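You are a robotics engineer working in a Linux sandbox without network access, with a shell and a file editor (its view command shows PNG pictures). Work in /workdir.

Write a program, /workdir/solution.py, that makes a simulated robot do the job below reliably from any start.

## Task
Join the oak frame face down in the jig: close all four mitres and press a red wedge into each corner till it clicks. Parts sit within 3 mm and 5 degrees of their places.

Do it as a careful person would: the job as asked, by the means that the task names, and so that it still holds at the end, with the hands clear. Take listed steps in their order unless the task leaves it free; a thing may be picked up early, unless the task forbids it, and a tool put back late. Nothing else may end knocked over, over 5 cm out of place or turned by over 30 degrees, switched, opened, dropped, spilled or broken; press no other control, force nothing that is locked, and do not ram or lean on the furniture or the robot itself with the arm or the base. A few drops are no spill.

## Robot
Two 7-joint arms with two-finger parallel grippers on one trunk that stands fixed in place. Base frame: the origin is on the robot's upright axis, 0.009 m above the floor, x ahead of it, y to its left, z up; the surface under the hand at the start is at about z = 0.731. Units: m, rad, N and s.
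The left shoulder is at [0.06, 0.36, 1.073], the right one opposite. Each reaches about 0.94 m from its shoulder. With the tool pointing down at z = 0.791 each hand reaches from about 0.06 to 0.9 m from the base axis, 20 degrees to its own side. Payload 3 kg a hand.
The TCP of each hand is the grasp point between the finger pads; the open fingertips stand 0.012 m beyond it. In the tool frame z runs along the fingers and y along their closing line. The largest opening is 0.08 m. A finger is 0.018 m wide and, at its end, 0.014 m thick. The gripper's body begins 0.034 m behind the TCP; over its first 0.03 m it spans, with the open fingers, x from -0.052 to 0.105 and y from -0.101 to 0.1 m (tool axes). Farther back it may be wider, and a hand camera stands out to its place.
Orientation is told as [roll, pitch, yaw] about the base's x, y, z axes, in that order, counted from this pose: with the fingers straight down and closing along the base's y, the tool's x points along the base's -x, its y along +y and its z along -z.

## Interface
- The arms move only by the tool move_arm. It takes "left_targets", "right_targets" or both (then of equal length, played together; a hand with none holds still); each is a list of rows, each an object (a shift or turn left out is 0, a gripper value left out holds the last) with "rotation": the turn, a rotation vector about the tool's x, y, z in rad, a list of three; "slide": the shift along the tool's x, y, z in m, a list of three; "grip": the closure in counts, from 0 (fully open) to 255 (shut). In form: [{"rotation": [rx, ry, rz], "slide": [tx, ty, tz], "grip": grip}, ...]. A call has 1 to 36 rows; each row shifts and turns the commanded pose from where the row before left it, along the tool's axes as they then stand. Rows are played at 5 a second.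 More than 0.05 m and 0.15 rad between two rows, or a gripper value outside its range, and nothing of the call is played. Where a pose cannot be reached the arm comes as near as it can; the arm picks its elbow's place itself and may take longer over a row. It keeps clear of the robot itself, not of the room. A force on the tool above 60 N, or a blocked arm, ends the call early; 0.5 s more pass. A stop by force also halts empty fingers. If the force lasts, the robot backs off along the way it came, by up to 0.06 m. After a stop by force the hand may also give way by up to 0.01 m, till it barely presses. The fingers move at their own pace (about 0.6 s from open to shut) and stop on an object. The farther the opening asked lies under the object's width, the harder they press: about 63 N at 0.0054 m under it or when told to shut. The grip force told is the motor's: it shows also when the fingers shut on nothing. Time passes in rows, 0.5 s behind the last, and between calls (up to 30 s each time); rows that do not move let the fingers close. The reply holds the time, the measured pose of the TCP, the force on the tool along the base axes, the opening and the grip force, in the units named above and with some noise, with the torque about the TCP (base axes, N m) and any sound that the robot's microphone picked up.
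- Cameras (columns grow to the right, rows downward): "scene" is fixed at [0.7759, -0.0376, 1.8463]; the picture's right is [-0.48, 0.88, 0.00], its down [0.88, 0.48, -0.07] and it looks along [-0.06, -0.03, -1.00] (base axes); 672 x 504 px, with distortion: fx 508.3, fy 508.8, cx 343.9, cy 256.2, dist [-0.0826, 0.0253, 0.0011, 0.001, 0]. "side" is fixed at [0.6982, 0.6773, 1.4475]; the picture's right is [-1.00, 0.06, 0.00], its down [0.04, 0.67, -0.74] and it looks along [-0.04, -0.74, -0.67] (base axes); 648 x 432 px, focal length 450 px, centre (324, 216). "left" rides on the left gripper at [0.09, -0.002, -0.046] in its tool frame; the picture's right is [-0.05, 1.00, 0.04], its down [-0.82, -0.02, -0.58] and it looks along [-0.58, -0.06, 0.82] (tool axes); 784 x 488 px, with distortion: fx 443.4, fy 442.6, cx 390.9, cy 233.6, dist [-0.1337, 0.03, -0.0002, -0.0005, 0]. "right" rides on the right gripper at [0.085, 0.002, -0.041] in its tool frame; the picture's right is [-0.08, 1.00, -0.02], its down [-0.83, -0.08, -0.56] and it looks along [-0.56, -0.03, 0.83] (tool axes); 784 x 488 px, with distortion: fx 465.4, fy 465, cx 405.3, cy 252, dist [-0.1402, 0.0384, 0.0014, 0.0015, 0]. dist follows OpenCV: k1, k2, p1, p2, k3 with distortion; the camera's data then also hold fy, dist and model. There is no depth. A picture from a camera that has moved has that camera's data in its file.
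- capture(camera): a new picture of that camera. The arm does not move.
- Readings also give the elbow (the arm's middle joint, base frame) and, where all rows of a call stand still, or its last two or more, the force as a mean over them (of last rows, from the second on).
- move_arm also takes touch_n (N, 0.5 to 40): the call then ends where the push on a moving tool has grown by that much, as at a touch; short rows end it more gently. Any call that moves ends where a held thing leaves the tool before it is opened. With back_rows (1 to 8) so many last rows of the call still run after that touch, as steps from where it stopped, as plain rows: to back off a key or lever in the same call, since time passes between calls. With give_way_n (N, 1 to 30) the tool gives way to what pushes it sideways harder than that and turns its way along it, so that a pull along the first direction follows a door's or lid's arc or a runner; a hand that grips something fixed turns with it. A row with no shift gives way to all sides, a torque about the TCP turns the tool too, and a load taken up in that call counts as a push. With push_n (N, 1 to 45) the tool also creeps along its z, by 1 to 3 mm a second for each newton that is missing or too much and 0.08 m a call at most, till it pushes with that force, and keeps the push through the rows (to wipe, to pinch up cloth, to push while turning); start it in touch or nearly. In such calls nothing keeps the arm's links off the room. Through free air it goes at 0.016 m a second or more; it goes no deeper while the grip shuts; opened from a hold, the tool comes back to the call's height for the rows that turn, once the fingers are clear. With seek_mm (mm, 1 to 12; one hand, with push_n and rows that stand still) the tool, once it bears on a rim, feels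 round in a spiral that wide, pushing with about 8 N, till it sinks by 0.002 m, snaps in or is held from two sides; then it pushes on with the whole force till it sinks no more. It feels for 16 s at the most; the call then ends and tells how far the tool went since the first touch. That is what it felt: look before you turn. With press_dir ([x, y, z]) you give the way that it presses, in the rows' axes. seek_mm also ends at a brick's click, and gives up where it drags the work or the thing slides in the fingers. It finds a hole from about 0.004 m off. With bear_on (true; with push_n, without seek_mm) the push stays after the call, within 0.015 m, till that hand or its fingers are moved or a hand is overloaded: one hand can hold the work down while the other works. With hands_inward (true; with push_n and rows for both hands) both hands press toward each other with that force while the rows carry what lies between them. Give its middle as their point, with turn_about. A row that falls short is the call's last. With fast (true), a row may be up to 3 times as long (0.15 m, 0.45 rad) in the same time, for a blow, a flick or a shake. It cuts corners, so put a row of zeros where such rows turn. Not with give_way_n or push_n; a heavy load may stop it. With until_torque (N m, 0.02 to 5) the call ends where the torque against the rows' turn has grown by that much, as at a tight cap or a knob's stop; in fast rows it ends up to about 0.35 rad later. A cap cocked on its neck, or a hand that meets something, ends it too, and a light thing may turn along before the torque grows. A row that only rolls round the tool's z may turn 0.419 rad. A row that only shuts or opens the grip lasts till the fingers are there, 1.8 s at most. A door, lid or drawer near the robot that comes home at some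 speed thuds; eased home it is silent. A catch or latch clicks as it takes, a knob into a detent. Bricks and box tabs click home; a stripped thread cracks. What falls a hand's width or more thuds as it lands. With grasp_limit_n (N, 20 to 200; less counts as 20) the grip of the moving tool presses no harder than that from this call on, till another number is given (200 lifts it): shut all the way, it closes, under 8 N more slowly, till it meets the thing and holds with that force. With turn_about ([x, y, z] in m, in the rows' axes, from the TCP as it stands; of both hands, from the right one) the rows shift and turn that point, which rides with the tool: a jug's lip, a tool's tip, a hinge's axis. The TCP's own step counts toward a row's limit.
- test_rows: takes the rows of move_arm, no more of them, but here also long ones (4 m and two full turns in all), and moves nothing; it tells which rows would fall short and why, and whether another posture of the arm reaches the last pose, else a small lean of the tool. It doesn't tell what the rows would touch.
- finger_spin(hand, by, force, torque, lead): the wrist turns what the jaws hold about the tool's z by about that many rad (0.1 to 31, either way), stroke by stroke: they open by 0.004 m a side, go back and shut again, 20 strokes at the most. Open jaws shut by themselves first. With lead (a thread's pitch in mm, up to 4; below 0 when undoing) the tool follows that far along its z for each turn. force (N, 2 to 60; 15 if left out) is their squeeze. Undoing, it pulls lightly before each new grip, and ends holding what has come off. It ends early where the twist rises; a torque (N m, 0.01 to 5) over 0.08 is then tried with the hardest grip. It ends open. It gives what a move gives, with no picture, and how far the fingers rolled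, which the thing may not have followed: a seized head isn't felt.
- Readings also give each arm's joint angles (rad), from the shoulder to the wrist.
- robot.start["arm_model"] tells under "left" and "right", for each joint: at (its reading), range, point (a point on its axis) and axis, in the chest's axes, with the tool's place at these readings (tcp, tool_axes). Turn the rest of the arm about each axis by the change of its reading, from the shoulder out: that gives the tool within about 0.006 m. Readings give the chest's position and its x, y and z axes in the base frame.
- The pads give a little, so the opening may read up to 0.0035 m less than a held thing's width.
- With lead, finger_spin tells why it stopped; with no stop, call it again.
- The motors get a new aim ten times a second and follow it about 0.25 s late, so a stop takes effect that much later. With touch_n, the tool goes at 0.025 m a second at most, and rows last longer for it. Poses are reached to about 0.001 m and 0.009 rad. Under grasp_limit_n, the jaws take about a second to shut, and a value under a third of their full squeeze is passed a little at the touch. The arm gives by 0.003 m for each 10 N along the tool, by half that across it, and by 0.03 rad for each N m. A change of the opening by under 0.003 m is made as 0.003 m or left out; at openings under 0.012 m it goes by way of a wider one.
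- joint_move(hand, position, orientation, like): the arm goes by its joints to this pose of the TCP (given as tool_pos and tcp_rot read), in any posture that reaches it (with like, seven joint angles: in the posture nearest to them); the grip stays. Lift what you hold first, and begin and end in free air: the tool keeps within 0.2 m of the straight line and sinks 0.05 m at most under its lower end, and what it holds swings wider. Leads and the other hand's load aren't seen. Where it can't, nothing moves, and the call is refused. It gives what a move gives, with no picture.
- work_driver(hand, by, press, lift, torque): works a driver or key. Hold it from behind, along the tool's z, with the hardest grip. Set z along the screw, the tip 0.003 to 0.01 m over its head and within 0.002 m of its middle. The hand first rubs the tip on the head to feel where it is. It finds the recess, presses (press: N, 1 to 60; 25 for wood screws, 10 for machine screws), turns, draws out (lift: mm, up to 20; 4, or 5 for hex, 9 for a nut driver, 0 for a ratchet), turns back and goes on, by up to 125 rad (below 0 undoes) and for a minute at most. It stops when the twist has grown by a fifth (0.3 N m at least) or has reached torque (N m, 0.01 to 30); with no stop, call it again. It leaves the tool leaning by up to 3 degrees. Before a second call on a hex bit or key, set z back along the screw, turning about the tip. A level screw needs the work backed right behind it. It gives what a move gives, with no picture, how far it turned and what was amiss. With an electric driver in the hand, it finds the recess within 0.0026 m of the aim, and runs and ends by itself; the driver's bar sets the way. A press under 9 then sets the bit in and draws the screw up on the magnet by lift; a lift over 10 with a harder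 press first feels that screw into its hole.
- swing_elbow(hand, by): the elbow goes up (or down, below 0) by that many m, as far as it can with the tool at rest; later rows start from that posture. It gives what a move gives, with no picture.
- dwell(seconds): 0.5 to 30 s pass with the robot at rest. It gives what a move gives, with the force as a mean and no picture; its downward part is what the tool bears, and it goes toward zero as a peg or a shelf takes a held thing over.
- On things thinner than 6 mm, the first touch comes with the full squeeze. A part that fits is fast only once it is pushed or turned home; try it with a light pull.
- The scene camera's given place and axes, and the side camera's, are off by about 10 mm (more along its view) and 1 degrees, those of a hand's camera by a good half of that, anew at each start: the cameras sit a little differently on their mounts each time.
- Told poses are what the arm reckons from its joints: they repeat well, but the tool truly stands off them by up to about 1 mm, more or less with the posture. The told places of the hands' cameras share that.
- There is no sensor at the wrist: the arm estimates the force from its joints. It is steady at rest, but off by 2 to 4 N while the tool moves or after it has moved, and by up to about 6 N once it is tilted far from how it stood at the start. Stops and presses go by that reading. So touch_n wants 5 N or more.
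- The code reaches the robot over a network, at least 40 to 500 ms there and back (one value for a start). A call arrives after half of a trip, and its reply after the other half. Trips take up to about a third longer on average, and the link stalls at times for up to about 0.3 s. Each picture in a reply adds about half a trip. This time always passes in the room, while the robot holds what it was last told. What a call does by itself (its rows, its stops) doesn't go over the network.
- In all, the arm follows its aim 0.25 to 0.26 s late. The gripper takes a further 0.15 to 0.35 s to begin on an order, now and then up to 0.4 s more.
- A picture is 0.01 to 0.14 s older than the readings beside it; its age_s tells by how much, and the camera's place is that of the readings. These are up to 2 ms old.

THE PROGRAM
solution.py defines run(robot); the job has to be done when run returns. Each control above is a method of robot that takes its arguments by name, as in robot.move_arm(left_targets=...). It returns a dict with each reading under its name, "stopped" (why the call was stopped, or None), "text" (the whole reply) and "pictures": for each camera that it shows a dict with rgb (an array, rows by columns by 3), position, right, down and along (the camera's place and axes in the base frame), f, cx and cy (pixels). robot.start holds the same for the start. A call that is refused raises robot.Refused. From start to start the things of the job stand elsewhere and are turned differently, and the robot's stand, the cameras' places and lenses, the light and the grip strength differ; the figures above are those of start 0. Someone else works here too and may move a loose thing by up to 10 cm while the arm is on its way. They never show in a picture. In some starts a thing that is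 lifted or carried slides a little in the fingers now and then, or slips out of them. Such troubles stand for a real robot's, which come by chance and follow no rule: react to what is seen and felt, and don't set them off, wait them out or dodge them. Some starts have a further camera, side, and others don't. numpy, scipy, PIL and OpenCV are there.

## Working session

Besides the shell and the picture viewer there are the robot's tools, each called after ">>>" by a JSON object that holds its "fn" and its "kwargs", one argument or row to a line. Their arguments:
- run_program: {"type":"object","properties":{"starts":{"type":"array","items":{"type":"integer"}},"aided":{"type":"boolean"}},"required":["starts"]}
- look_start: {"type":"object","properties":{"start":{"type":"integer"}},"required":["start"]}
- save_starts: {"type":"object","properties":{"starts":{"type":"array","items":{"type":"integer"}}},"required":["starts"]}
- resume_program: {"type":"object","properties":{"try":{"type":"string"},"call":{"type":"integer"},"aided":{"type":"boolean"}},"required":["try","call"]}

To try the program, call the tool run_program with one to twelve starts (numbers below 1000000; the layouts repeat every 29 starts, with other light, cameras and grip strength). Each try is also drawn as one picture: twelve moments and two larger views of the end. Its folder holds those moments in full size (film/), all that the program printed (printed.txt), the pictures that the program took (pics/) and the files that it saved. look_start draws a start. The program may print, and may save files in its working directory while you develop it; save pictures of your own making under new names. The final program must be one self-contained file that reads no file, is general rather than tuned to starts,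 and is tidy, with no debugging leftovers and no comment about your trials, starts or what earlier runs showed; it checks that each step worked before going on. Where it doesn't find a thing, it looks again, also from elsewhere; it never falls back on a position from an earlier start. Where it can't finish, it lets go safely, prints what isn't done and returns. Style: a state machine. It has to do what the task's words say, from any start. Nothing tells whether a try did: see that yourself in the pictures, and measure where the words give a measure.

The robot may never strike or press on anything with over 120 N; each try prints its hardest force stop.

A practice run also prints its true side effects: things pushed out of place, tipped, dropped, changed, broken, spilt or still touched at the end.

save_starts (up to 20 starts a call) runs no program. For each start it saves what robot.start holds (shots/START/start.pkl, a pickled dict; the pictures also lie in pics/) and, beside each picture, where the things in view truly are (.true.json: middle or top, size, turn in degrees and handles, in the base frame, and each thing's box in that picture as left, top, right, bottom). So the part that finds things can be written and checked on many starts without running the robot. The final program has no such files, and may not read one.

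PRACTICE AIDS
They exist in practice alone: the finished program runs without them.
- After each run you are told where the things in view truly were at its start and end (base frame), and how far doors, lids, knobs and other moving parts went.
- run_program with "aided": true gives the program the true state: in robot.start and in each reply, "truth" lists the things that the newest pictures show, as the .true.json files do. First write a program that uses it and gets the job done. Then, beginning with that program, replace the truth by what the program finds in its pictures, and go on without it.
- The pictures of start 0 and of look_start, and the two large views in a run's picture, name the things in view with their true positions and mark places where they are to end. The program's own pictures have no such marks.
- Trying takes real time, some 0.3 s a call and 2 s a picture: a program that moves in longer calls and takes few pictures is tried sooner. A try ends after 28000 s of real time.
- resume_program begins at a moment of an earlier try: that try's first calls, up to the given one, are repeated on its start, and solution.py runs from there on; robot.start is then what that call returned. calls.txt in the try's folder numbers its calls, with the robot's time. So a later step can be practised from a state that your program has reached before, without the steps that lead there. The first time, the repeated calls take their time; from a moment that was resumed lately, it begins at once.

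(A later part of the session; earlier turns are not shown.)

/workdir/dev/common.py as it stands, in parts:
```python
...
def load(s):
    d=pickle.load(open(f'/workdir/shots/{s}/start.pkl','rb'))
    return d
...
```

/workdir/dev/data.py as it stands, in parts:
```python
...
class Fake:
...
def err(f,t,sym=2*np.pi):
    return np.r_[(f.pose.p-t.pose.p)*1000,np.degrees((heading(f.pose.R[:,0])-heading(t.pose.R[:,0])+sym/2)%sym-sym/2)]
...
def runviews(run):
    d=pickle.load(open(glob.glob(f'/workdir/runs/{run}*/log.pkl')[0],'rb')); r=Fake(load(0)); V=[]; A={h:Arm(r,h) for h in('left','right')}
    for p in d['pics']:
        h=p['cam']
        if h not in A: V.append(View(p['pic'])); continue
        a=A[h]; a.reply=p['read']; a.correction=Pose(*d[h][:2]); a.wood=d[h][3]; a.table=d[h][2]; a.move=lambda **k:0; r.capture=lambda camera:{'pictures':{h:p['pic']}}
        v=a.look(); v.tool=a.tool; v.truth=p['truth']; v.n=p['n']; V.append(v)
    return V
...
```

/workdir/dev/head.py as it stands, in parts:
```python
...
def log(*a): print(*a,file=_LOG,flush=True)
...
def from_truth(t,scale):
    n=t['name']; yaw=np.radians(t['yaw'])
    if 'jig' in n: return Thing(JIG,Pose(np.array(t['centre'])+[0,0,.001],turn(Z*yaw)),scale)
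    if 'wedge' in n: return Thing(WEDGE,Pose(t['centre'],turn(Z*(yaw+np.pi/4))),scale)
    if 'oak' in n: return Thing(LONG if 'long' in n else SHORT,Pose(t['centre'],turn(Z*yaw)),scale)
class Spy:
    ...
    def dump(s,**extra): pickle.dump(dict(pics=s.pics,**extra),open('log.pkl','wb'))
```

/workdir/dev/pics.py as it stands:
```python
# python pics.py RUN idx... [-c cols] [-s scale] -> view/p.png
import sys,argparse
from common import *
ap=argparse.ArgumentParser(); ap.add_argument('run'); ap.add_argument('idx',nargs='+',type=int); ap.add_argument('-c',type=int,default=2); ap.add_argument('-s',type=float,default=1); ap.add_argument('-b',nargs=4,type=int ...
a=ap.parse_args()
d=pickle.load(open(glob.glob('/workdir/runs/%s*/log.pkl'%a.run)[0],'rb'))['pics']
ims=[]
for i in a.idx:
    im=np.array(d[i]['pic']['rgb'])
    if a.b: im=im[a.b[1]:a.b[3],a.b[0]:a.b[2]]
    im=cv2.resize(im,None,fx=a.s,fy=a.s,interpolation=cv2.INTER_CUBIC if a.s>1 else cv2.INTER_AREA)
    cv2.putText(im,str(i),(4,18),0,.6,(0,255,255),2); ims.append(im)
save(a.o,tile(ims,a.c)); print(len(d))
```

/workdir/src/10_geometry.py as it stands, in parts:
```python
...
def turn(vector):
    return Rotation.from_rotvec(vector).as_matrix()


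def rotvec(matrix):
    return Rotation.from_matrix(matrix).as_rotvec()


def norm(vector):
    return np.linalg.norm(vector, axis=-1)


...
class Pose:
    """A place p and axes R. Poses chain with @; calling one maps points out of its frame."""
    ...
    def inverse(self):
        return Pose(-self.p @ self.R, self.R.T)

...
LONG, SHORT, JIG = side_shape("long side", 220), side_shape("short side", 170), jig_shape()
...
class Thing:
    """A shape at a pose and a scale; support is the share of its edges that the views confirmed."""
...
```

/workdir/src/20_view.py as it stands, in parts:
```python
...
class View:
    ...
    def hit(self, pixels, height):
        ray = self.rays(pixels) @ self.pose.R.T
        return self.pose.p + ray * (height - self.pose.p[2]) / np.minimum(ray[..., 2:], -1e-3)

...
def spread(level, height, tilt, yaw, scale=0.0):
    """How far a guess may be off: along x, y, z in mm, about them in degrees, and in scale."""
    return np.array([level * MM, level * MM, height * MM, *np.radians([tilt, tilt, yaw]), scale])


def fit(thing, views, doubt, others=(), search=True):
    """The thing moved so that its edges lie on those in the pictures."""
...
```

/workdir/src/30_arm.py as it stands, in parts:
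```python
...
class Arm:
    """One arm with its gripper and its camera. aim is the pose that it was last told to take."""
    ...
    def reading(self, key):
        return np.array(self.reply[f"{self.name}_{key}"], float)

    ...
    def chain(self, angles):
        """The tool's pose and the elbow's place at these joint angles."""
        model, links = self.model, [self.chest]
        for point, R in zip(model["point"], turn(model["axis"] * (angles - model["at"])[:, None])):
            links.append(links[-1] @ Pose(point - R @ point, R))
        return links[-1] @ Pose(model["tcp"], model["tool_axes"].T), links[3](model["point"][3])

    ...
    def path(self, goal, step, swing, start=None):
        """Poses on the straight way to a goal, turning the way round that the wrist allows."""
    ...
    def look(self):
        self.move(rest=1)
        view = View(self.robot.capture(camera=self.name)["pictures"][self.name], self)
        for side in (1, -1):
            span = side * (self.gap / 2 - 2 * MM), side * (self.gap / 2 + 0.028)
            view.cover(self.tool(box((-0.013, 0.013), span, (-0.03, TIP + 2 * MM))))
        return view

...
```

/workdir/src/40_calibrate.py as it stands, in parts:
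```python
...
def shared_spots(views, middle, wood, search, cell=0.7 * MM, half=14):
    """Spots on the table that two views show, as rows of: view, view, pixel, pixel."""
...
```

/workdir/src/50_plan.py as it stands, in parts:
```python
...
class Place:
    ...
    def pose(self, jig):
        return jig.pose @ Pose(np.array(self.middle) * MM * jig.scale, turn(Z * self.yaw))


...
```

```bash
cd /workdir/dev && cat lib.py common.py | head -60; sed -n 8,78p ../runs/025_start605/log.txt | cut -c1-170 | tail -40
```

```text
import glob
from common import *
np.set_printoptions(suppress=True,linewidth=200,precision=2)
for _f in sorted(glob.glob('/workdir/src/[0-9]*.py')): exec(compile(open(_f).read(),_f,'exec'))
def draw(view,things,zoom=2,crop=None,col=(0,255,255)):
    im=cv2.resize(np.clip(view.rgb,0,255).astype(np.uint8),None,fx=zoom,fy=zoom,interpolation=cv2.INTER_CUBIC)
    for t in things:
        P=t.place(t.shape.points)
        sight=P+t.shape.outward@t.pose.R.T*.3*MM
        sight=sight+np.geomspace(.7*MM,.06,20)[:,None,None]*unit(view.pose.p-P)
        uv=(view.project(P[~t.holds(sight).any(0)])+.5)*zoom-.5
        for u in uv: cv2.circle(im,tuple(np.round(u*16).astype(int)),14,col,-1,cv2.LINE_AA,4)
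    if crop is not None:
        c=(view.project(crop[0])*zoom).astype(int); r=crop[1]
        im=cv2.getRectSubPix(im,(2*r,2*r),(float(c[0]),float(c[1])))
    return im
def desc(t): return '%s p=%s rpy=%s s=%.4f sup=%.2f'%(t.shape.name,t.pose.p*1000,Rotation.from_matrix(t.pose.R).as_euler('xyz',degrees=True),t.scale,t.support)
def from_truth(t,scale):
    n=t['name']; yaw=np.radians(t['yaw'])
    if 'jig' in n: return Thing(JIG,Pose(np.array(t['centre'])+[0,0,.001],turn(Z*yaw)),scale)
    if 'wedge' in n: return Thing(WEDGE,Pose(t['centre'],turn(Z*(yaw+np.pi/4))),scale)
    if 'oak' in n: return Thing(LONG if 'long' in n else SHORT,Pose(t['centre'],turn(Z*yaw)),scale)
import pickle, json, glob, os, numpy as np, cv2
def load(s):
    d=pickle.load(open(f'/workdir/shots/{s}/start.pkl','rb'))
    return d
def truth(s,cam='scene'):
    return json.load(open(f'/workdir/shots/{s}/pics/000_{cam}.true.json'))['things']
def save(name,rgb):
    cv2.imwrite('/workdir/view/'+name+'.png', np.ascontiguousarray(rgb[...,::-1]) if rgb.ndim==3 else rgb)
def tile(ims,cols):
    h=max(i.shape[0] for i in ims); w=max(i.shape[1] for i in ims)
    rows=(len(ims)+cols-1)//cols
    out=np.zeros((rows*h,cols*w,3),np.uint8)
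    for k,i in enumerate(ims):
        if i.ndim==2: i=np.dstack([i]*3)
        out[k//cols*h:k//cols*h+i.shape[0],k%cols*w:k%cols*w+i.shape[1]]=i
    return out
  #36 t=45.1 move l 1  p [536.1  -4.9 866.6] r [ 0.11  0.   50.76] F [-1.79, -0.44, -0.06] E [ 284.  311. 1305.] gap 80.0 0N  
  #37 capture left -> pic 9
calib 1409 0.31394672 [  2.61   5.28  -5.81   2.   -11.11   7.58 741.07] 0.15584682906425243
  #38 t=49.3 join l 0  p [477.5 116.9 978.7] r [-0.23  0.   33.69] F [-1.2, -0.4, 0.3] E [ 106.  317. 1393.] gap 80.0 0N  
  #39 t=51.0 join l 0  p [ 418.7  238.2 1091. ] r [ 0.   -0.29 16.9 ] F [-1.3, -0.7, 0.4] E [ -46.  328. 1380.] gap 80.0 0N  
  #40 t=52.6 join l 0  p [ 360.3  360.  1202.4] r [-0.29 -0.23  0.  ] F [-0.7, 1.4, -0.6] E [-116.  348. 1348.] gap 80.0 0N  
  #41 t=54.1 join r 0  p [ 416.5 -296.6 1091.2] r [  0.11   0.29 -22.17] F [-0.3, -0.7, 0.4] E [ -52. -353. 1380.] gap 80.0 0N  
  #42 t=55.8 join r 0  p [ 472.3 -233.   979.1] r [  0.    -0.11 -44.23] F [1.7, -0.3, 0.0] E [  71. -349. 1399.] gap 80.0 0N  
  #43 t=57.4 join r 0  p [ 528.3 -170.3  867.7] r [ -0.11   0.   -66.12] F [0.4, 1.5, 0.8] E [ 200. -304. 1363.] gap 80.0 0N  
  #44 t=58.2 move r 1  p [ 528.1 -170.4  867.5] r [  0.   0. -66.] F [0.67, 1.56, 1.02] E [ 200. -304. 1363.] gap 80.0 0N  
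  #45 capture right -> pic 10
  #46 t=60.6 join r 0  p [ 537.4 -178.4  963.1] r [ -0.29  17.02 -25.9 ] F [1.0, -0.7, 0.5] E [ 182. -326. 1374.] gap 80.0 0N  
  #47 t=61.5 move r 1  p [ 537.4 -178.1  963.1] r [ -0.29  16.9  -26.01] F [1.18, -0.57, 0.19] E [ 182. -326. 1374.] gap 80.0 0N  
  #48 capture right -> pic 11
  #49 t=63.1 join r 0  p [ 565.2 -165.9  947.2] r [-3.72 23.89 -3.72] F [0.8, 1.9, -0.7] E [ 239. -301. 1340.] gap 80.0 0N  
  #50 t=64.5 join r 0  p [ 592.6 -153.2  931.6] r [-0.17 34.21 19.82] F [1.7, 2.7, -1.0] E [ 290. -273. 1288.] gap 80.0 0N  
  #51 t=65.4 move r 1  p [ 592.6 -153.3  931.6] r [ 0.11 34.38 20.  ] F [1.38, 1.93, -1.42] E [ 291. -273. 1287.] gap 80.0 0N  
  #52 capture right -> pic 12
  #53 t=68.0 join r 0  p [ 523.  -182.6  859.3] r [-0.17  0.23 20.11] F [1.1, -0.1, 0.1] E [ 201. -307. 1363.] gap 80.0 0N  
  #54 t=68.9 move r 1  p [ 523.3 -182.6  859.2] r [-0.17  0.23 20.11] F [1.31, 0.01, 0.11] E [ 201. -307. 1363.] gap 80.0 0N  
  #55 capture right -> pic 13
  #56 t=70.9 join r 0  p [ 521.2 -182.6 1001.9] r [-0.11 17.19 65.89] F [0.7, 1.9, -1.7] E [ 148. -320. 1385.] gap 80.0 0N  
  #57 t=71.8 move r 1  p [ 521.2 -182.5 1001.6] r [-0.06 17.19 65.72] F [0.7, 1.37, -0.96] E [ 149. -320. 1385.] gap 80.0 0N  
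  #58 capture right -> pic 14
  #59 t=73.4 join r 0  p [ 513.1 -154.1  921.8] r [-3.78 23.66 87.89] F [0.6, 0.6, -1.5] E [ 175. -293. 1371.] gap 80.0 0N  
  #60 t=74.7 join r 0  p [ 505.8 -125.8  842.2] r [  0.    34.38 111.61] F [0.6, -0.1, -0.6] E [ 216. -250. 1338.] gap 80.0 0N  
  #61 t=75.6 move r 1  p [ 505.6 -125.8  842.2] r [  0.    34.26 111.61] F [1.35, 0.24, -1.11] E [ 216. -250. 1338.] gap 80.0 0N  
  #62 capture right -> pic 15
  #63 t=78.1 join r 0  p [ 543.  -232.3  936.6] r [  0.23  -0.23 111.61] F [0.9, 0.2, -0.6] E [ 158. -335. 1383.] gap 80.0 0N  
  #64 t=79.0 move r 1  p [ 543.2 -232.2  936.6] r [  0.23  -0.11 111.61] F [0.84, 0.3, -0.4] E [ 158. -335. 1383.] gap 80.0 0N  
  #65 capture right -> pic 16
  #66 t=80.6 join r 0  p [ 523.2 -205.   949.3] r [ -4.41  10.49 134.3 ] F [1.1, 0.2, -0.6] E [ 126. -336. 1392.] gap 80.0 0N  
  #67 t=82.0 join r 0  p [ 503.  -178.1  961.5] r [ -0.06  23.09 157.33] F [-0.1, -0.8, -0.6] E [ 103. -341. 1396.] gap 80.0 0N  
  #68 t=82.9 move r 1  p [ 503.1 -178.2  961.3] r [ -0.11  23.03 157.22] F [-0.14, -0.74, -0.53] E [ 103. -341. 1396.] gap 80.0 0N  
  #69 capture right -> pic 17
  #70 t=85.9 join r 0  p [ 542.4 -181.5  867.8] r [  -0.11   -0.11 -162.61] F [1.0, -0.1, 1.0] E [ 207. -307. 1360.] gap 80.0 0N  
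  #71 t=86.8 move r 1  p [ 542.4 -181.6  867.9] r [   0.      0.   -162.72] F [0.95, -0.17, 0.89] E [ 207. -307. 1360.] gap 80.0 0N  
  #72 capture right -> pic 18
calib 1401 0.15921734 [ -0.75  -2.58  -1.44 -13.9    3.55  -8.09 740.12] 0.3341848978442724
== fit_jig
```

```bash
cd /workdir/dev && cat > c9.py <<'E'
from data import *
import sys
run=sys.argv[1]; hand=sys.argv[2]
V=runviews(run)
lines=open(glob.glob(f'/workdir/runs/{run}*/log.txt')[0]).read().split('== fit_jig')[0]
import re
idx=[int(i) for h,i in re.findall(r'capture (\w+) -> pic (\d+)',lines) if h==hand]
views=[V[i] for i in idx]; arm=views[0].arm
mid=np.mean([v.hit(v.centre,arm.table) for v in views],0)
spots=shared_spots(views,mid,arm.wood,5)
places, axes = np.array([v.told.p for v in views]), np.array([v.told.R for v in views])
pairs=[(spots[:,k].astype(int),views[0].rays(spots[:,2+2*k:4+2*k])) for k in (0,1)]
n=len(views)
def on(x,index,rays,mode):
    rays=rays.copy(); P=places+axes@x[:3]; A=axes@turn(x[3:6])
    if mode=='f': rays[:,:2]*=1+x[7]
    if mode=='pv': 
        e=x[7:].reshape(n,6); P=P+e[:,:3]; A=turn(e[:,3:])@A
    s=P[index]; r=np.einsum('nij,nj->ni',A[index],rays)
    return (s+r*(x[6]-s[:,2:])/r[:,2:])[:,:2]
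for mode,k in (('',0),('f',1),('pv',6*n)):
    x=np.r_[arm.correction.p,rotvec(arm.correction.R),arm.table,np.zeros(k)]
    f=lambda x:np.r_[(on(x,*pairs[0],mode)-on(x,*pairs[1],mode)).ravel(), (x[7:].reshape(n,6)*[.3,.3,.3,.1,.1,.1]).ravel() if mode=='pv' else []]
    r=least_squares(f,x,loss='cauchy',f_scale=.4e-3,x_scale=.01)
    print(mode,r.x[:8]*1000,np.median(abs(r.fun))*1000)
    if mode=='pv': print(r.x[7:].reshape(n,6)*1000)
E
python c9.py 025_start605 right; python c9.py 025_start605 left;  python c9.py 025_start586 left
```

```text
 [ -0.75  -2.59  -1.47 -13.94   3.53  -8.1  740.11] 0.3320119822313311
f [ -0.75  -2.61  -1.49 -14.03   3.54  -8.11 740.08  -1.38] 0.33309613274953853
pv [  0.31  -1.05  -1.28 -10.16  -0.12   1.96 741.7   -0.45] 0.040136642116758714
[[-0.45 -0.19  0.7   1.48  2.83 -0.36]
 [ 0.27  0.2  -0.24  1.84  3.03  0.42]
 [-0.07  0.22  0.04  2.1   2.24  1.04]
 [-0.22 -0.5   0.54  1.2   1.51 -0.67]
 [ 0.06  0.4  -0.68  2.3   1.09  0.23]
 [-0.27 -0.22  0.36  0.75 -0.38 -0.53]
 [ 0.27  0.3  -0.17  3.49  1.41  0.24]
 [ 0.17 -0.32 -0.65  2.71  0.43 -0.51]
 [ 0.19  0.08  0.08  2.96  2.51 -0.72]]
 [  2.61   5.28  -5.75   1.99 -11.11   7.56 741.06] 0.16137866635341408
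f [  2.61   5.25  -5.8    1.9  -11.09   7.58 741.04  -1.49] 0.16020480869628761
pv [  2.56   5.37  -4.83   2.05 -10.52   5.03 741.56   0.07] 0.03712375129159319
[[ 0.07 -0.13  0.11  1.04  0.21  0.17]
 [-0.3   0.08 -0.32  1.19 -0.37 -0.01]
 [ 0.13  0.21 -0.07  1.28 -0.19  0.05]
 [ 0.1  -0.02  0.51  0.9  -0.81  0.16]
 [ 0.13 -0.04 -0.41  0.52 -0.51 -0.16]
 [-0.12 -0.15  0.35  0.55 -0.35  0.09]
 [-0.09 -0.02 -0.18  0.5  -1.24  0.07]
 [ 0.08  0.2  -0.18  0.06 -0.28 -0.09]
 [-0.01 -0.12  0.22  1.22 -1.1  -0.18]]
 [ -1.26   2.52   1.58  -4.11   7.58 -12.7  743.73] 0.22029966621980868
f [ -1.18   2.35   1.23  -4.59   7.28 -13.25 743.55 -10.81] 0.20787314316306205
pv [ -0.85   3.05   2.32  -2.88   6.28 -11.01 744.4    0.06] 0.02281678546926791
[[ 0.06 -0.09  0.03  0.72 -0.82 -0.14]
 [-0.15 -0.11 -0.12  0.81 -1.21  0.37]
 [ 0.   -0.1  -0.16  1.64 -1.29  0.17]
 [ 0.11  0.39  0.51  0.16 -1.49 -0.06]
 [ 0.21  0.08 -0.28  0.16 -1.21  0.41]
 [-0.49 -0.08 -0.01  0.07 -0.85 -0.3 ]
 [ 0.14 -0.19  0.15 -0.34 -1.52 -0.17]
 [ 0.05  0.26 -0.26 -1.07 -1.75  0.07]
 [ 0.02 -0.12  0.19  0.8  -0.75 -0.3 ]]
```

```bash
cd /workdir/dev && python pics.py 025_start605 10 11 12 13 14 15 16 17 18 -c 3 -s 0.6
```

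```text
331
```

View /workdir/view/p.png

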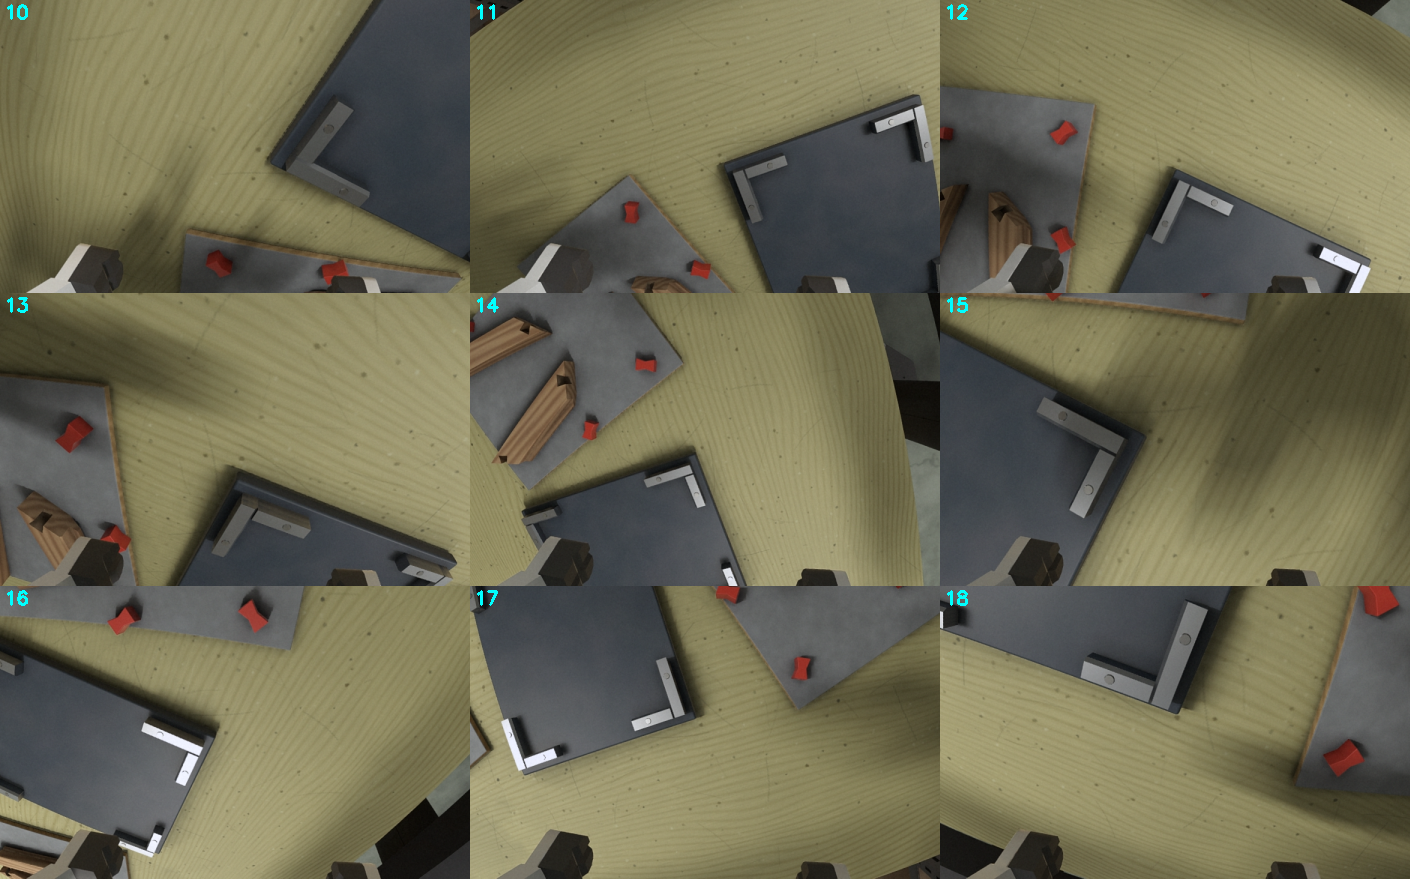

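```bash
cd /workdir/dev && cat > c10.py <<'E'
from data import *
import sys,re
out=[]
for run in sorted(glob.glob('/workdir/runs/025_*')+glob.glob('/workdir/runs/020_*')):
    run=os.path.basename(run)
    d=pickle.load(open(f'/workdir/runs/{run}/log.pkl','rb')); r=Fake(load(0))
    lines=open(f'/workdir/runs/{run}/log.txt').read().split('== fit_jig')[0]
    for hand in ('left','right'):
        idx=[int(i) for h,i in re.findall(r'capture (\w+) -> pic (\d+)',lines) if h==hand]
        a=Arm(r,hand); a.correction=Pose(*d[hand][:2]); a.wood=d[hand][3]; a.move=lambda **k:0; views=[]; Q=[]
        for i in idx:
            p=d['pics'][i]; a.reply=p['read']; r.capture=lambda camera:{'pictures':{hand:p['pic']}}
            views.append(a.look()); Q.append(a.reading('joint angles'))
        mid=np.mean([v.hit(v.centre,d[hand][2]) for v in views],0)
        spots=shared_spots(views,mid,a.wood,5)
        pairs=[(spots[:,k].astype(int),views[0].rays(spots[:,2+2*k:4+2*k])) for k in (0,1)]
        out.append(dict(run=run,hand=hand,pairs=pairs,P=np.array([v.told.p for v in views]),A=np.array([v.told.R for v in views]),Q=np.array(Q),x=np.r_[a.correction.p,rotvec(a.correction.R),d[hand][2]],mid=mid))
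    del d
pickle.dump(out,open('calib.pkl','wb'))
E
time python c10.py
cat > c11.py <<'E'
from data import *
C=pickle.load(open('calib.pkl','rb')); r=Fake(load(0)); ARM={h:Arm(r,h) for h in('left','right')}
def poses(c,x,mode):
    P=c['P']+c['A']@x[:3]; A=c['A']@turn(x[3:6])
    if mode=='t': T=turn([x[7],x[8],0]); P=(P-c['mid'])@T.T+c['mid']; A=T@A
    if mode=='j':
        a=ARM[c['hand']]; D=[a.chain(q+np.r_[0,x[7:],0])[0]@a.chain(q)[0].inverse() for q in c['Q']]
        P=np.array([d(p) for d,p in zip(D,P)]); A=np.array([d.R@b for d,b in zip(D,A)])
    return P,A
def res(x,c,mode):
    P,A=poses(c,x,mode); o=[]
    for index,rays in c['pairs']:
        s=P[index]; r=np.einsum('nij,nj->ni',A[index],rays); o.append((s+r*(x[6]-s[:,2:])/r[:,2:])[:,:2])
    return np.r_[(o[0]-o[1]).ravel(),x[7:]*.1]
for c in C:
    print(c['run'][-3:],c['hand'][0],end=' ')
    for mode,k in (('',0),('t',2),('j',5)):
        s=least_squares(res,np.r_[c['x'],np.zeros(k)],loss='cauchy',f_scale=.3e-3,x_scale=.01,args=(c,mode))
        print(' | %.2f'%(np.median(abs(s.fun))*1000),np.round(np.r_[s.x[:7]-c['x'],s.x[7:]]*1000,1) if mode else '',end='')
    print()
E
python c11.py | sed -E 's/ +/ /g'
```

```text
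291 l | 0.14 | 0.14 [ 0. 0. -0.2 0. -0. -0.1 -0.1 -1.7 -1. ] | 0.12 [ 0.3 -0.5 0.9 -0.1 -1.5 1.5 -0.9 -0.8 -0.7 1. -0.6 -2.8]
291 r | 0.15 | 0.13 [-0. -0. -0.2 -0.1 0.1 -0.3 0.1 0.8 -2.7] | 0.11 [-0.1 -0.3 -0.2 -0.7 0.4 -0.8 0.7 -0.2 0.3 -2. 0. 0.1]
297 l | 0.13 | 0.13 [-0. -0. 0.1 -0. -0. -0.1 -0.1 1. 1.9] | 0.12 [-0.1 0.1 -0.2 -0.4 0.5 -0.7 -0.3 1.2 0. -0.4 0.1 1.3]
297 r | 0.14 | 0.14 [-0. 0. -0. 0.1 0. 0.3 0.1 0.6 1.3] | 0.12 [ 0.1 0. -0.2 -0.1 -0.2 -0.1 0.6 -1.7 1.1 1.3 -0.4 0.5]
299 l | 0.17 | 0.16 [ 0. 0. -0.2 0.1 -0. -0.4 -0. -0.9 -2.5] | 0.12 [ 0.2 -0.2 0.8 0.2 -0.5 -2. 0.4 -2.5 0.3 1. 0.3 -1.8]
299 r | 0.16 | 0.16 [ 0. 0. 0. 0.1 -0.1 0.2 -0. -1.2 0.2] | 0.15 [ 0. 0.1 -0.5 -0.1 0. -1.1 0.4 1.1 -0.8 -2.4 -0.2 1.1]
300 l | 0.18 | 0.18 [-0. -0. -0.1 -0.1 -0.1 0.7 -0.2 -0.6 -0.6] | 0.12 [-0.4 0.7 -1.6 1.7 1.9 -3.4 1.2 -0.4 0.8 -1.4 1.4 0.5]
300 r | 0.10 | 0.10 [ 0. 0. 0.1 0. -0.1 -0.1 0.2 -1.2 0.3] | 0.09 [-0.2 -0.1 0.3 -0. 1.1 -2.1 -0.8 2. 0.8 -0.4 -0.9 -0.7]
301 l | 0.12 | 0.11 [-0.1 -0. 0.2 -0.1 0.2 -0.1 0.5 0.1 3.2] | 0.09 [-0.3 -0.1 0. -0.9 1.3 -2.2 -0.2 1.3 0.5 0.3 0.7 1.1]
301 r | 0.16 | 0.16 [-0. 0. 0. 0.1 0.1 0.1 -0.3 -0.1 0.5] | 0.14 [-0.2 -0.1 0.4 0.4 1. -0.8 -1.6 1.8 -0.4 0.3 -0.3 -1.4]
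304 l | 0.15 | 0.13 [ 0. -0. -0.1 -0. -0.1 0.5 -0.5 -2. -4.3] | 0.10 [ 0.3 -0. 0.6 0.7 -1.3 1.7 0.4 -3.1 -0.2 0.5 -0.3 -1.7]
304 r | 0.21 | 0.20 [ 0.1 -0. 0.1 0. -0.2 0.6 0.4 -1.5 -1.4] | 0.18 [-0.2 -0.3 0.4 -0.8 1. -2.8 0.2 -0.5 0.6 0.4 -1.3 -0.3]
305 l | 0.12 | 0.11 [-0. 0. -0.1 0. 0.1 -0.1 -0.3 -1.1 -0.4] | 0.10 [ 0.1 -0.1 0.1 0.1 -0.6 0.5 -0.3 -0.4 -0.2 0.2 -0.3 -0.9]
305 r | 0.16 | 0.15 [ 0. -0. -0. -0.2 -0. -0.1 0.3 -0.7 -1.7] | 0.09 [-0.4 -0.5 0.7 -0.2 1.5 -1.9 -0.6 0.7 -0.3 -0.8 -0.5 -1.8]
306 l | 0.08 | 0.08 [-0. 0. 0. -0. 0.1 -0.1 0. -0. -0.4] | 0.08 [-0. -0.1 0.1 -0.2 -0.1 0. -0.1 -0.4 -0.3 0.2 -0.1 -0.3]
306 r | 0.15 | 0.15 [-0.1 0. 0.1 0.1 0.2 0.5 -0.1 0.6 1.1] | 0.07 [ 0.3 0.4 -0.2 0.1 -0.8 -1.3 0.5 0.8 -0.7 -0.4 -0.3 1.7]
308 l | 0.18 | 0.18 [ 0. 0. -0.1 -0. -0.1 0.1 -0.4 -0.5 -0.5] | 0.10 [-0.1 0.1 -0.2 0.6 0.6 -2.4 -0.2 -0.7 -0.5 -0.1 1.1 -0.9]
308 r | 0.13 | 0.13 [ 0. -0. 0. -0.1 -0. 0. 0.3 -0.4 -2. ] | 0.09 [-0.3 -0.1 0.2 -0. 1.5 -3.8 0.2 0.4 -1.5 -1. -1. -0.5]
309 l | 0.15 | 0.14 [ 0. -0. -0.1 -0.2 -0. -0.3 -0.7 0.9 -2.4] | 0.11 [ 0.1 0.3 -1.1 0.4 -0.7 3.7 0.5 -1.2 -1.3 -0.9 -0.7 1. ]
309 r | 0.13 | 0.13 [-0. -0. -0. -0.1 0. -0.3 0.5 0.6 -0.2] | 0.14 [-0.1 -0.1 0.1 -0.1 0.2 -0.1 -0.1 1.5 1.4 -0.6 -0.1 -0.4]
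310 l | 0.18 | 0.18 [-0. -0. 0.1 -0. 0. 0.1 -0.2 0.7 0.1] | 0.09 [-0. 0.5 -1.7 1.2 0.2 -0.3 -0. 1.7 -1.9 -2.3 0. 1.1]
310 r | 0.09 | 0.09 [ 0. 0.1 0. 0.2 -0. 0.3 0.2 0.9 1.5] | 0.06 [ 0.1 0.2 -0.3 0.5 -0.4 1.6 -0.2 1.9 -0.2 -1.1 0.8 0.2]
312 l | 0.12 | 0.11 [-0. 0.1 -0. 0.2 0. -0.1 0.3 -0.4 1.2] | 0.10 [-0.1 0.2 -0.2 0.7 0.3 -0.2 -0.3 0.4 -1.2 0.8 0.5 -1.1]
312 r | 0.10 | 0.10 [ 0. -0. 0.1 -0. -0.1 0.2 -0.2 -0.2 0.3] | 0.07 [-0.2 -0.3 0.7 -0.2 1.1 -1.4 -1.2 0.9 0.3 1.2 -1. -1.3]
580 l | 0.13 | 0.12 [-0. 0. -0.1 0. 0.1 -0.1 -0.4 -1.6 -0.3] | 0.11 [-0.2 -0.2 0.6 -0.5 0.8 -2. -0.2 -1.8 0.8 2. 0.8 -0.9]
580 r | 0.16 | 0.14 [ 0. -0. 0. -0.2 -0.1 0.4 0.4 -1.2 -2.2] | 0.13 [-0. -0.2 0. -0.7 0.3 -2. 1.5 -2.4 -0.5 0.2 -0.9 0.6]
583 l | 0.07 | 0.06 [ 0. -0. 0. -0. -0.1 -0.1 0.2 -0.9 1.4] | 0.06 [-0. -0.1 0.3 -0.4 0.2 -1. -0.3 1.2 1.1 -0.2 0.1 0. ]
583 r | 0.13 | 0.13 [ 0. -0. 0. -0. 0. -0.2 -0.2 -0.6 0.3] | 0.11 [ 0.2 0.1 -0.2 0. -0.6 0.6 0.5 -1.7 -0.9 1. 0.3 0.5]
586 l | 0.22 | 0.21 [-0. 0. -0.2 0. 0.1 -0.1 0.2 -0.4 -2.3] | 0.13 [ 0.7 0.3 -0.6 1.4 -2.7 3.2 -0. -0.1 -2.3 0.1 -1.2 -1.2]
586 r | 0.17 | 0.16 [ 0. -0. 0.1 -0.1 -0.2 0.3 -0.3 -0.5 -2.3] | 0.15 [-0.2 -0.4 0.7 -0.8 1.2 -1.5 -0.1 -2.6 0.4 2. -0.5 -1.2]
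588 l | 0.18 | 0.18 [-0. -0.1 0.1 -0.2 0. 0.1 -0.2 1.5 -1. ] | 0.12 [ 0.2 0. -0.1 -0.4 -0.8 2.9 0.3 -0.1 -0.8 -1. -1.5 1.1]
588 r | 0.13 | 0.12 [-0. 0. -0.1 0. 0.1 -0.6 0. 1.3 -1.6] | 0.11 [ 0.1 -0. -0.3 -0.1 -0.7 1.5 1. -1.6 -0.1 -0.2 1. 0.2]
592 l | 0.11 | 0.10 [-0. 0. -0.1 0.1 0.1 -0. -0.4 -1.3 -0.6] | 0.07 [-0. 0.1 -0.4 0.6 -0. 0.6 -0.5 1.5 0.9 -1.9 -0.2 -0.2]
592 r | 0.20 | 0.19 [ 0. 0. 0.1 0.1 -0.1 0.3 0.5 -0.2 -1.2] | 0.12 [ 0.1 0. -0.3 0.4 -0.4 1.7 0.2 2. -0.8 -1.8 1.5 -0.4]
593 l | 0.17 | 0.14 [ 0. 0.2 0.2 0.6 -0.2 0.3 0.9 -3.5 2.7] | 0.08 [-0. -0.4 0.9 0.6 0.3 -2.2 -0.7 1.9 1.3 1. 1.3 -2.8]
593 r | 0.13 | 0.13 [ 0. -0. 0.1 -0. -0. -0.1 -0.7 -0.4 -0.4] | 0.10 [-0. -0. 0.2 0.7 0.1 -0.2 -1.3 0.3 -1.4 0.7 0.5 -1.5]
596 l | 0.10 | 0.09 [ 0. 0. -0. 0. -0. -0.1 0.6 -0.8 -0.2] | 0.07 [-0. -0. 0.2 0. 0.1 -0.4 0.8 0.2 1. -0.3 0. -0.5]
596 r | 0.07 | 0.07 [ 0. 0. 0. 0. -0. 0.1 -0.6 -0.3 -0.9] | 0.03 [ 0.2 -0.6 -0.7 -1.4 -0.4 2.8 0. -1.2 0.1 -0.5 -0.4 -0.1]
603 l | 0.13 | 0.12 [-0. 0.1 -0.4 0.3 0. -0.1 -0.5 -0.9 -1.6] | 0.10 [ 0. 0.1 -0.3 0.7 -0.3 0.7 -0.4 -0.9 -0.8 0. -0.2 -0.7]
603 r | 0.15 | 0.14 [ 0. -0. -0. -0.1 -0.1 0.2 0.5 -0.8 -1.3] | 0.09 [ 0. -0.4 0.8 -0.1 -0.2 2.5 -0.3 -0.8 1.3 2.1 0.7 -2.1]
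605 l | 0.16 | 0.16 [-0. -0. 0.1 -0.1 0.1 -0.2 0.4 0.6 -0.9] | 0.13 [ 0.1 -0.5 0.7 -1.4 -0.7 1.4 0.2 -1.1 -0.5 1. -0.5 -0.2]
605 r | 0.33 | 0.32 [-0.1 0.1 0.1 0.2 0.2 0.9 -0.4 0.1 4.3] | 0.15 [ 0.7 1.3 -2.2 2.5 -4.4 10.1 0.1 4.2 -0.4 -3.2 4.2 2.6]
606 l | 0.10 | 0.10 [-0. -0. 0.1 -0.1 0. -0. 0.1 1.3 1. ] | 0.09 [-0.1 0.1 -0.2 -0.3 0.4 -0.4 0.1 0. -0.2 0.3 0.2 1.1]
606 r | 0.13 | 0.12 [-0. 0.1 -0.1 0.3 0.2 0.1 -0. 1.2 1.6] | 0.11 [ 0.2 0.4 -0.6 0.6 -1.1 1.2 -0.1 1.8 0.4 -1.3 0.6 1.3]
607 l | 0.17 | 0.16 [-0. -0. -0.1 -0.1 0. -0.1 0.3 0.5 1.1] | 0.12 [ 0.2 0.4 -0.8 1.2 -0.7 -0.8 -0.1 1.2 -1. -0.4 0.4 -0.5]
607 r | 0.16 | 0.16 [-0. 0. -0. 0.1 0.2 0. -0.2 0.5 1.2] | 0.13 [ 0. 0.2 -0.6 -0.1 -0.1 -0.4 -0. 1.5 1.1 -2.2 -0.8 1.5]
608 l | 0.17 | 0.16 [-0. 0. -0. 0.1 0.1 0.6 0.5 1. -1.9] | 0.09 [ 0.3 -0.7 0.9 -0.7 -0.8 0.1 -1.2 0.4 -3. -0.8 -0.4 -1.4]
608 r | 0.14 | 0.14 [ 0. 0. -0. 0.1 0. -0.6 -0.5 0.7 0.2] | 0.11 [ 0.4 0.3 -0.5 0.3 -1.6 2.3 0.5 -0.6 -0.6 -0.3 1.2 1.3]
real	0m57.860s
user	0m49.873s
sys	0m4.350s
```

```bash
cd /workdir/dev && cat > c12.py <<'E'
from data import *
C=pickle.load(open('calib.pkl','rb'))
def res(x,c,w):
    n=len(c['P']); e=x[7:].reshape(n,6)
    P=c['P']+c['A']@x[:3]+e[:,:3]; A=turn(e[:,3:])@c['A']@turn(x[3:6]); o=[]
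    for index,rays in c['pairs']:
        s=P[index]; r=np.einsum('nij,nj->ni',A[index],rays); o.append((s+r*(x[6]-s[:,2:])/r[:,2:])[:,:2])
    return np.r_[(o[0]-o[1]).ravel(),(e*w).ravel()]
M={}
for c in C:
    m={'base':c['x']}
    for name,w in (('a',(.15,.06)),('b',(.15,.15)),('c',(.15,.4)),('d',(.5,.5))):
        s=least_squares(res,np.r_[c['x'],np.zeros(6*len(c['P']))],loss='cauchy',f_scale=.3e-3,x_scale=.01,args=(c,np.repeat(w,3)))
        m[name]=s.x[:7]
        if name=='a': e=s.x[7:].reshape(-1,6)*1000; print(c['run'][-3:],c['hand'][0],'%.3f'%(np.median(abs(s.fun))*1000),e.std(0),end=' ')
    print(np.array([(m[k]-c['x'])[5]*1000 for k in 'abcd']))
    M[c['run'],c['hand']]=m
pickle.dump(M,open('mounts.pkl','wb'))
E
time python c12.py | sed -E 's/ +/ /g' | tail -26
cat > c13.py <<'E'
from data import *
import re
M=pickle.load(open('mounts.pkl','rb')); R={}
for run in sorted({k[0] for k in M}):
    d=pickle.load(open(f'/workdir/runs/{run}/log.pkl','rb')); r=Fake(load(0)); last=[]; cnt=0
    for line in open(f'/workdir/runs/{run}/log.txt'):
        m=re.search(r'capture (\w+) -> pic (\d+)',line)
        if m: last=(last+[int(m[2])])[-2:]
        m=re.match(r'   (jig jig|adopt long side|adopt short side) p=\[(.*?)\] rpy=\[(.*?)\] s=([\d.]+)',line)
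        if m and cnt<9:
            cnt+=1
            p=np.array(m[2].split(),float)/1000; sc=float(m[4]); shape=JIG if 'jig' in m[1] else LONG if 'long' in m[1] else SHORT
            g=Thing(shape,Pose(p,Rotation.from_euler('xyz',np.array(m[3].split(),float),degrees=True).as_matrix()),sc)
            hand=d['pics'][last[0]]['cam']
            T=[t for t in (from_truth(u,sc) for u in d['pics'][last[1]]['truth']) if t and t.shape is shape and norm(t.pose.p-p)<.01]
            if not T: continue
            a=Arm(r,hand); a.move=lambda **k:0; V=[]
            for i in last:
                q=d['pics'][i]; a.reply=q['read']; r.capture=lambda camera:{'pictures':{hand:q['pic']}}; V.append(a.look())
            for k,x in M[run,hand].items():
                for v in V: v.pose=v.told@Pose(x[:3],turn(x[3:6]))
                f=fit(g,V,spread(2,4,.01,1,.01*(shape is JIG)),search=False)
                R.setdefault(k,[]).append((run,hand,shape.name,np.r_[err(f,T[0],np.pi),f.support]))
    del d
pickle.dump(R,open('c13.pkl','wb'))
for k,L in R.items():
    E=np.array([l[3] for l in L]); keys=sorted({l[:2] for l in L})
    per=np.array([np.mean([l[3] for l in L if l[:2]==key],0) for key in keys])
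    print(k,len(E),'mean',E.mean(0),'std',E.std(0),'max',abs(E).max(0),'per arm std',per.std(0),'max',abs(per).max(0))
E
time python c13.py
```

```text
312 l 0.026 [0.2 0.15 0.42 0.26 0.4 0.27] [2.16 1.99 1.55 1.43]
312 r 0.026 [0.25 0.19 0.51 0.29 0.32 0.15] [2.48 2.57 2.65 2.65]
580 l 0.002 [13.27 12.35 46.35 0.11 0.06 0.21] [1.35 0.99 0.92 1.57]
580 r 0.001 [12.67 15.74 51.06 0.05 0.03 0.12] [-1.92 -1.73 -2.07 -1.14]
583 l 0.021 [0.13 0.11 0.48 0.38 0.49 0.37] [1.06 1.05 0.73 0.67]
583 r 0.001 [16.58 18.4 50.74 0.04 0.02 0.07] [1.65 1.6 1.6 2.13]
586 l 0.022 [0.25 0.26 0.67 0.8 0.36 0.25] [1.41 1.41 1.69 1.66]
586 r 0.029 [0.31 0.34 0.95 0.39 0.37 0.32] [0.57 1.54 1.16 0.97]
588 l 0.025 [0.14 0.22 0.41 0.43 0.51 0.13] [3.46 3.23 3.62 3.7 ]
588 r 0.032 [0.27 0.25 1.05 0.43 0.46 0.17] [0.23 0.38 0.62 0.71]
592 l 0.001 [18.36 15.89 50.91 0.02 0.01 0.05] [1.78 1.74 1.73 1.69]
592 r 0.033 [0.34 0.51 1.36 0.36 0.27 0.17] [2.68 2.23 2.26 2.38]
593 l 0.028 [0.15 0.15 0.69 0.93 0.75 0.58] [ 2.43 10.09 15.14 14.19]
593 r 0.034 [0.36 0.28 1.53 0.2 0.37 0.15] [1.58 1.64 1.61 1.61]
596 l 0.031 [0.2 0.2 0.73 0.39 0.41 0.26] [1.58 1.55 1.94 2.05]
596 r 0.022 [0.19 0.1 0.2 0.86 0.69 0.2 ] [3.05 3.97 3.13 2.96]
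603 l 0.023 [0.09 0.13 0.27 0.22 0.43 0.16] [2.81 2.57 3.1 3.29]
603 r 0.029 [0.21 0.18 0.79 0.5 0.46 0.23] [4.31 3.99 3.4 3.96]
605 l 0.036 [0.4 0.39 1.67 0.41 0.44 0.12] [-2.51 -2.33 -1.79 -1.78]
605 r 0.002 [11.41 14.11 50.45 0.31 0.22 0.42] [10.3 10.23 10.44 12.78]
606 l 0.027 [0.12 0.27 0.51 0.34 0.49 0.28] [0.88 0.78 0.61 0.61]
606 r 0.002 [13.13 20.03 49.7 0.16 0.14 0.26] [-2.17 -2.61 -2.73 -1.18]
607 l 0.003 [18.11 16.47 48.91 0.12 0.08 0.23] [1.58 1.28 1.17 1.77]
607 r 0.001 [12.68 18.1 51.2 0.02 0.02 0.04] [1.84 1.76 1.62 1.45]
608 l 0.022 [0.32 0.18 0.86 0.7 0.42 0.3 ] [1.32 1.2 0.64 0.62]
608 r 0.023 [0.24 0.31 0.68 0.24 0.46 0.33] [0.44 0.39 1.03 1.35]
base 213 mean [-0.16  0.1  -0.04  0.07  0.71] std [0.57 0.59 1.1  0.33 0.06] max [1.75 1.93 3.5  1.39 0.85] per arm std [0.5  0.56 1.04 0.27 0.04] max [1.43 1.61 2.61 0.97 0.78]
a 213 mean [-0.19  0.11 -1.96  0.    0.5 ] std [0.85 0.95 2.23 0.37 0.3 ] max [3.04 3.75 7.72 1.47 0.84] per arm std [0.64 0.78 2.08 0.26 0.3 ] max [1.71 2.31 6.9  0.69 0.78]
b 213 mean [-0.2   0.1  -2.04  0.01  0.5 ] std [0.85 0.94 2.2  0.37 0.3 ] max [3.11 3.83 7.84 1.45 0.84] per arm std [0.66 0.84 2.06 0.29 0.3 ] max [1.71 2.7  7.09 1.05 0.78]
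c 213 mean [-0.19  0.1  -2.16  0.    0.49] std [0.81 0.95 2.34 0.36 0.31] max [2.67 3.38 9.18 1.44 0.84] per arm std [0.64 0.87 2.22 0.27 0.3 ] max [1.78 2.46 8.32 0.96 0.78]
d 213 mean [-0.15  0.13 -0.11 -0.03  0.72] std [0.59 0.58 0.87 0.31 0.05] max [2.13 2.4  3.   1.27 0.84] per arm std [0.53 0.59 0.81 0.27 0.05] max [1.56 2.4  2.64 1.27 0.78]
real	1m1.752s
user	2m1.505s
sys	0m0.634s

real	0m18.371s
user	0m16.335s
sys	0m1.809s
```

```bash
cd /workdir/dev && python - <<'E'
s=open('c12.py').read()
s=s.replace("np.r_[(o[0]-o[1]).ravel(),","np.r_[(o[0]-o[1]).ravel()*.2/(P[:,2].mean()-x[6]),")
s=s.replace("(('a',(.15,.06)),('b',(.15,.15)),('c',(.15,.4)),('d',(.5,.5)))","(('a',(.15,.06)),('b',(.15,.15)),('c',(.3,.15)),('d',(.5,.3)))")
open('c12.py','w').write(s)
E
python c12.py | sed -E 's/ +/ /g' | tail -24; python c13.py
```

```text
580 l 0.040 [0.06 0.08 0.13 0.4 0.42 0.39] [1.18 1.11 1.08 1.34]
580 r 0.052 [0.14 0.13 0.11 0.46 0.44 0.3 ] [-1.29 -0.94 -1.17 -1.32]
583 l 0.017 [0.1 0.08 0.11 0.38 0.5 0.36] [1.07 1. 0.94 0.75]
583 r 0.052 [0.19 0.15 0.06 0.45 0.42 0.38] [2.38 2.19 2.26 2.19]
586 l 0.019 [0.18 0.18 0.17 0.78 0.35 0.25] [1.45 1.56 1.49 1.69]
586 r 0.027 [0.11 0.15 0.15 0.38 0.36 0.32] [0.71 1.54 1.47 1.23]
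588 l 0.022 [0.1 0.16 0.12 0.42 0.49 0.14] [3.47 3.26 3.72 4.07]
588 r 0.029 [0.1 0.07 0.13 0.43 0.46 0.16] [0.29 0.38 0.44 0.59]
592 l 0.041 [0.19 0.22 0.12 0.85 0.82 0.28] [2.93 1.78 1.93 1.84]
592 r 0.030 [0.11 0.19 0.13 0.36 0.27 0.17] [2.78 2.27 2.57 2.51]
593 l 0.025 [0.12 0.17 0.29 0.93 0.75 0.57] [2.42 9.89 3.71 2.71]
593 r 0.030 [0.07 0.11 0.13 0.2 0.37 0.15] [1.69 1.65 1.71 1.64]
596 l 0.025 [0.14 0.09 0.1 0.37 0.41 0.26] [1.71 1.68 1.87 2.12]
596 r 0.016 [0.18 0.07 0.1 0.73 0.63 0.2 ] [3.01 3.47 3.1 2.95]
603 l 0.018 [0.05 0.09 0.11 0.21 0.42 0.16] [2.81 2.61 2.73 2.82]
603 r 0.025 [0.07 0.04 0.12 0.5 0.46 0.23] [4.38 3.94 4.2 4.02]
605 l 0.030 [0.11 0.12 0.1 0.4 0.43 0.12] [-2.47 -2.27 -2.4 -2.15]
605 r 0.033 [0.25 0.3 0.21 0.72 1.1 0.57] [ 9.01 9.6 11.02 12.53]
606 l 0.024 [0.07 0.14 0.09 0.33 0.49 0.28] [0.92 0.74 0.76 0.61]
606 r 0.037 [0.13 0.09 0.13 0.41 0.5 0.24] [-2.09 -2. -1.82 -1.52]
607 l 0.042 [0.19 0.15 0.18 0.43 0.35 0.32] [2.02 2.11 1.87 1.73]
607 r 0.055 [0.1 0.18 0.11 0.53 0.41 0.26] [1.49 1.29 1.3 1.41]
608 l 0.020 [0.25 0.15 0.24 0.7 0.39 0.3 ] [1.47 1.35 1.33 1.15]
608 r 0.021 [0.14 0.15 0.14 0.23 0.46 0.33] [0.49 0.43 0.65 1. ]
base 213 mean [-0.16  0.1  -0.04  0.07  0.71] std [0.57 0.59 1.1  0.33 0.06] max [1.75 1.93 3.5  1.39 0.85] per arm std [0.5  0.56 1.04 0.27 0.04] max [1.43 1.61 2.61 0.97 0.78]
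a 213 mean [-0.16  0.14  0.45 -0.02  0.72] std [0.58 0.58 0.77 0.3  0.05] max [2.01 1.62 3.38 0.86 0.84] per arm std [0.51 0.55 0.7  0.22 0.04] max [1.5  1.62 2.96 0.64 0.78]
b 213 mean [-0.15  0.14  0.41 -0.02  0.72] std [0.59 0.58 0.79 0.3  0.05] max [2.05 2.   3.36 1.04 0.84] per arm std [0.53 0.57 0.72 0.25 0.04] max [1.53 2.   2.97 1.04 0.78]
c 213 mean [-0.15  0.14  0.41 -0.02  0.72] std [0.59 0.58 0.79 0.3  0.05] max [2.06 1.79 3.37 0.74 0.84] per arm std [0.52 0.56 0.72 0.22 0.04] max [1.54 1.79 2.98 0.7  0.78]
d 213 mean [-0.14  0.13  0.37 -0.03  0.72] std [0.59 0.57 0.8  0.3  0.05] max [2.05 1.94 3.34 0.67 0.84] per arm std [0.52 0.56 0.73 0.22 0.04] max [1.53 1.94 2.77 0.65 0.78]
```

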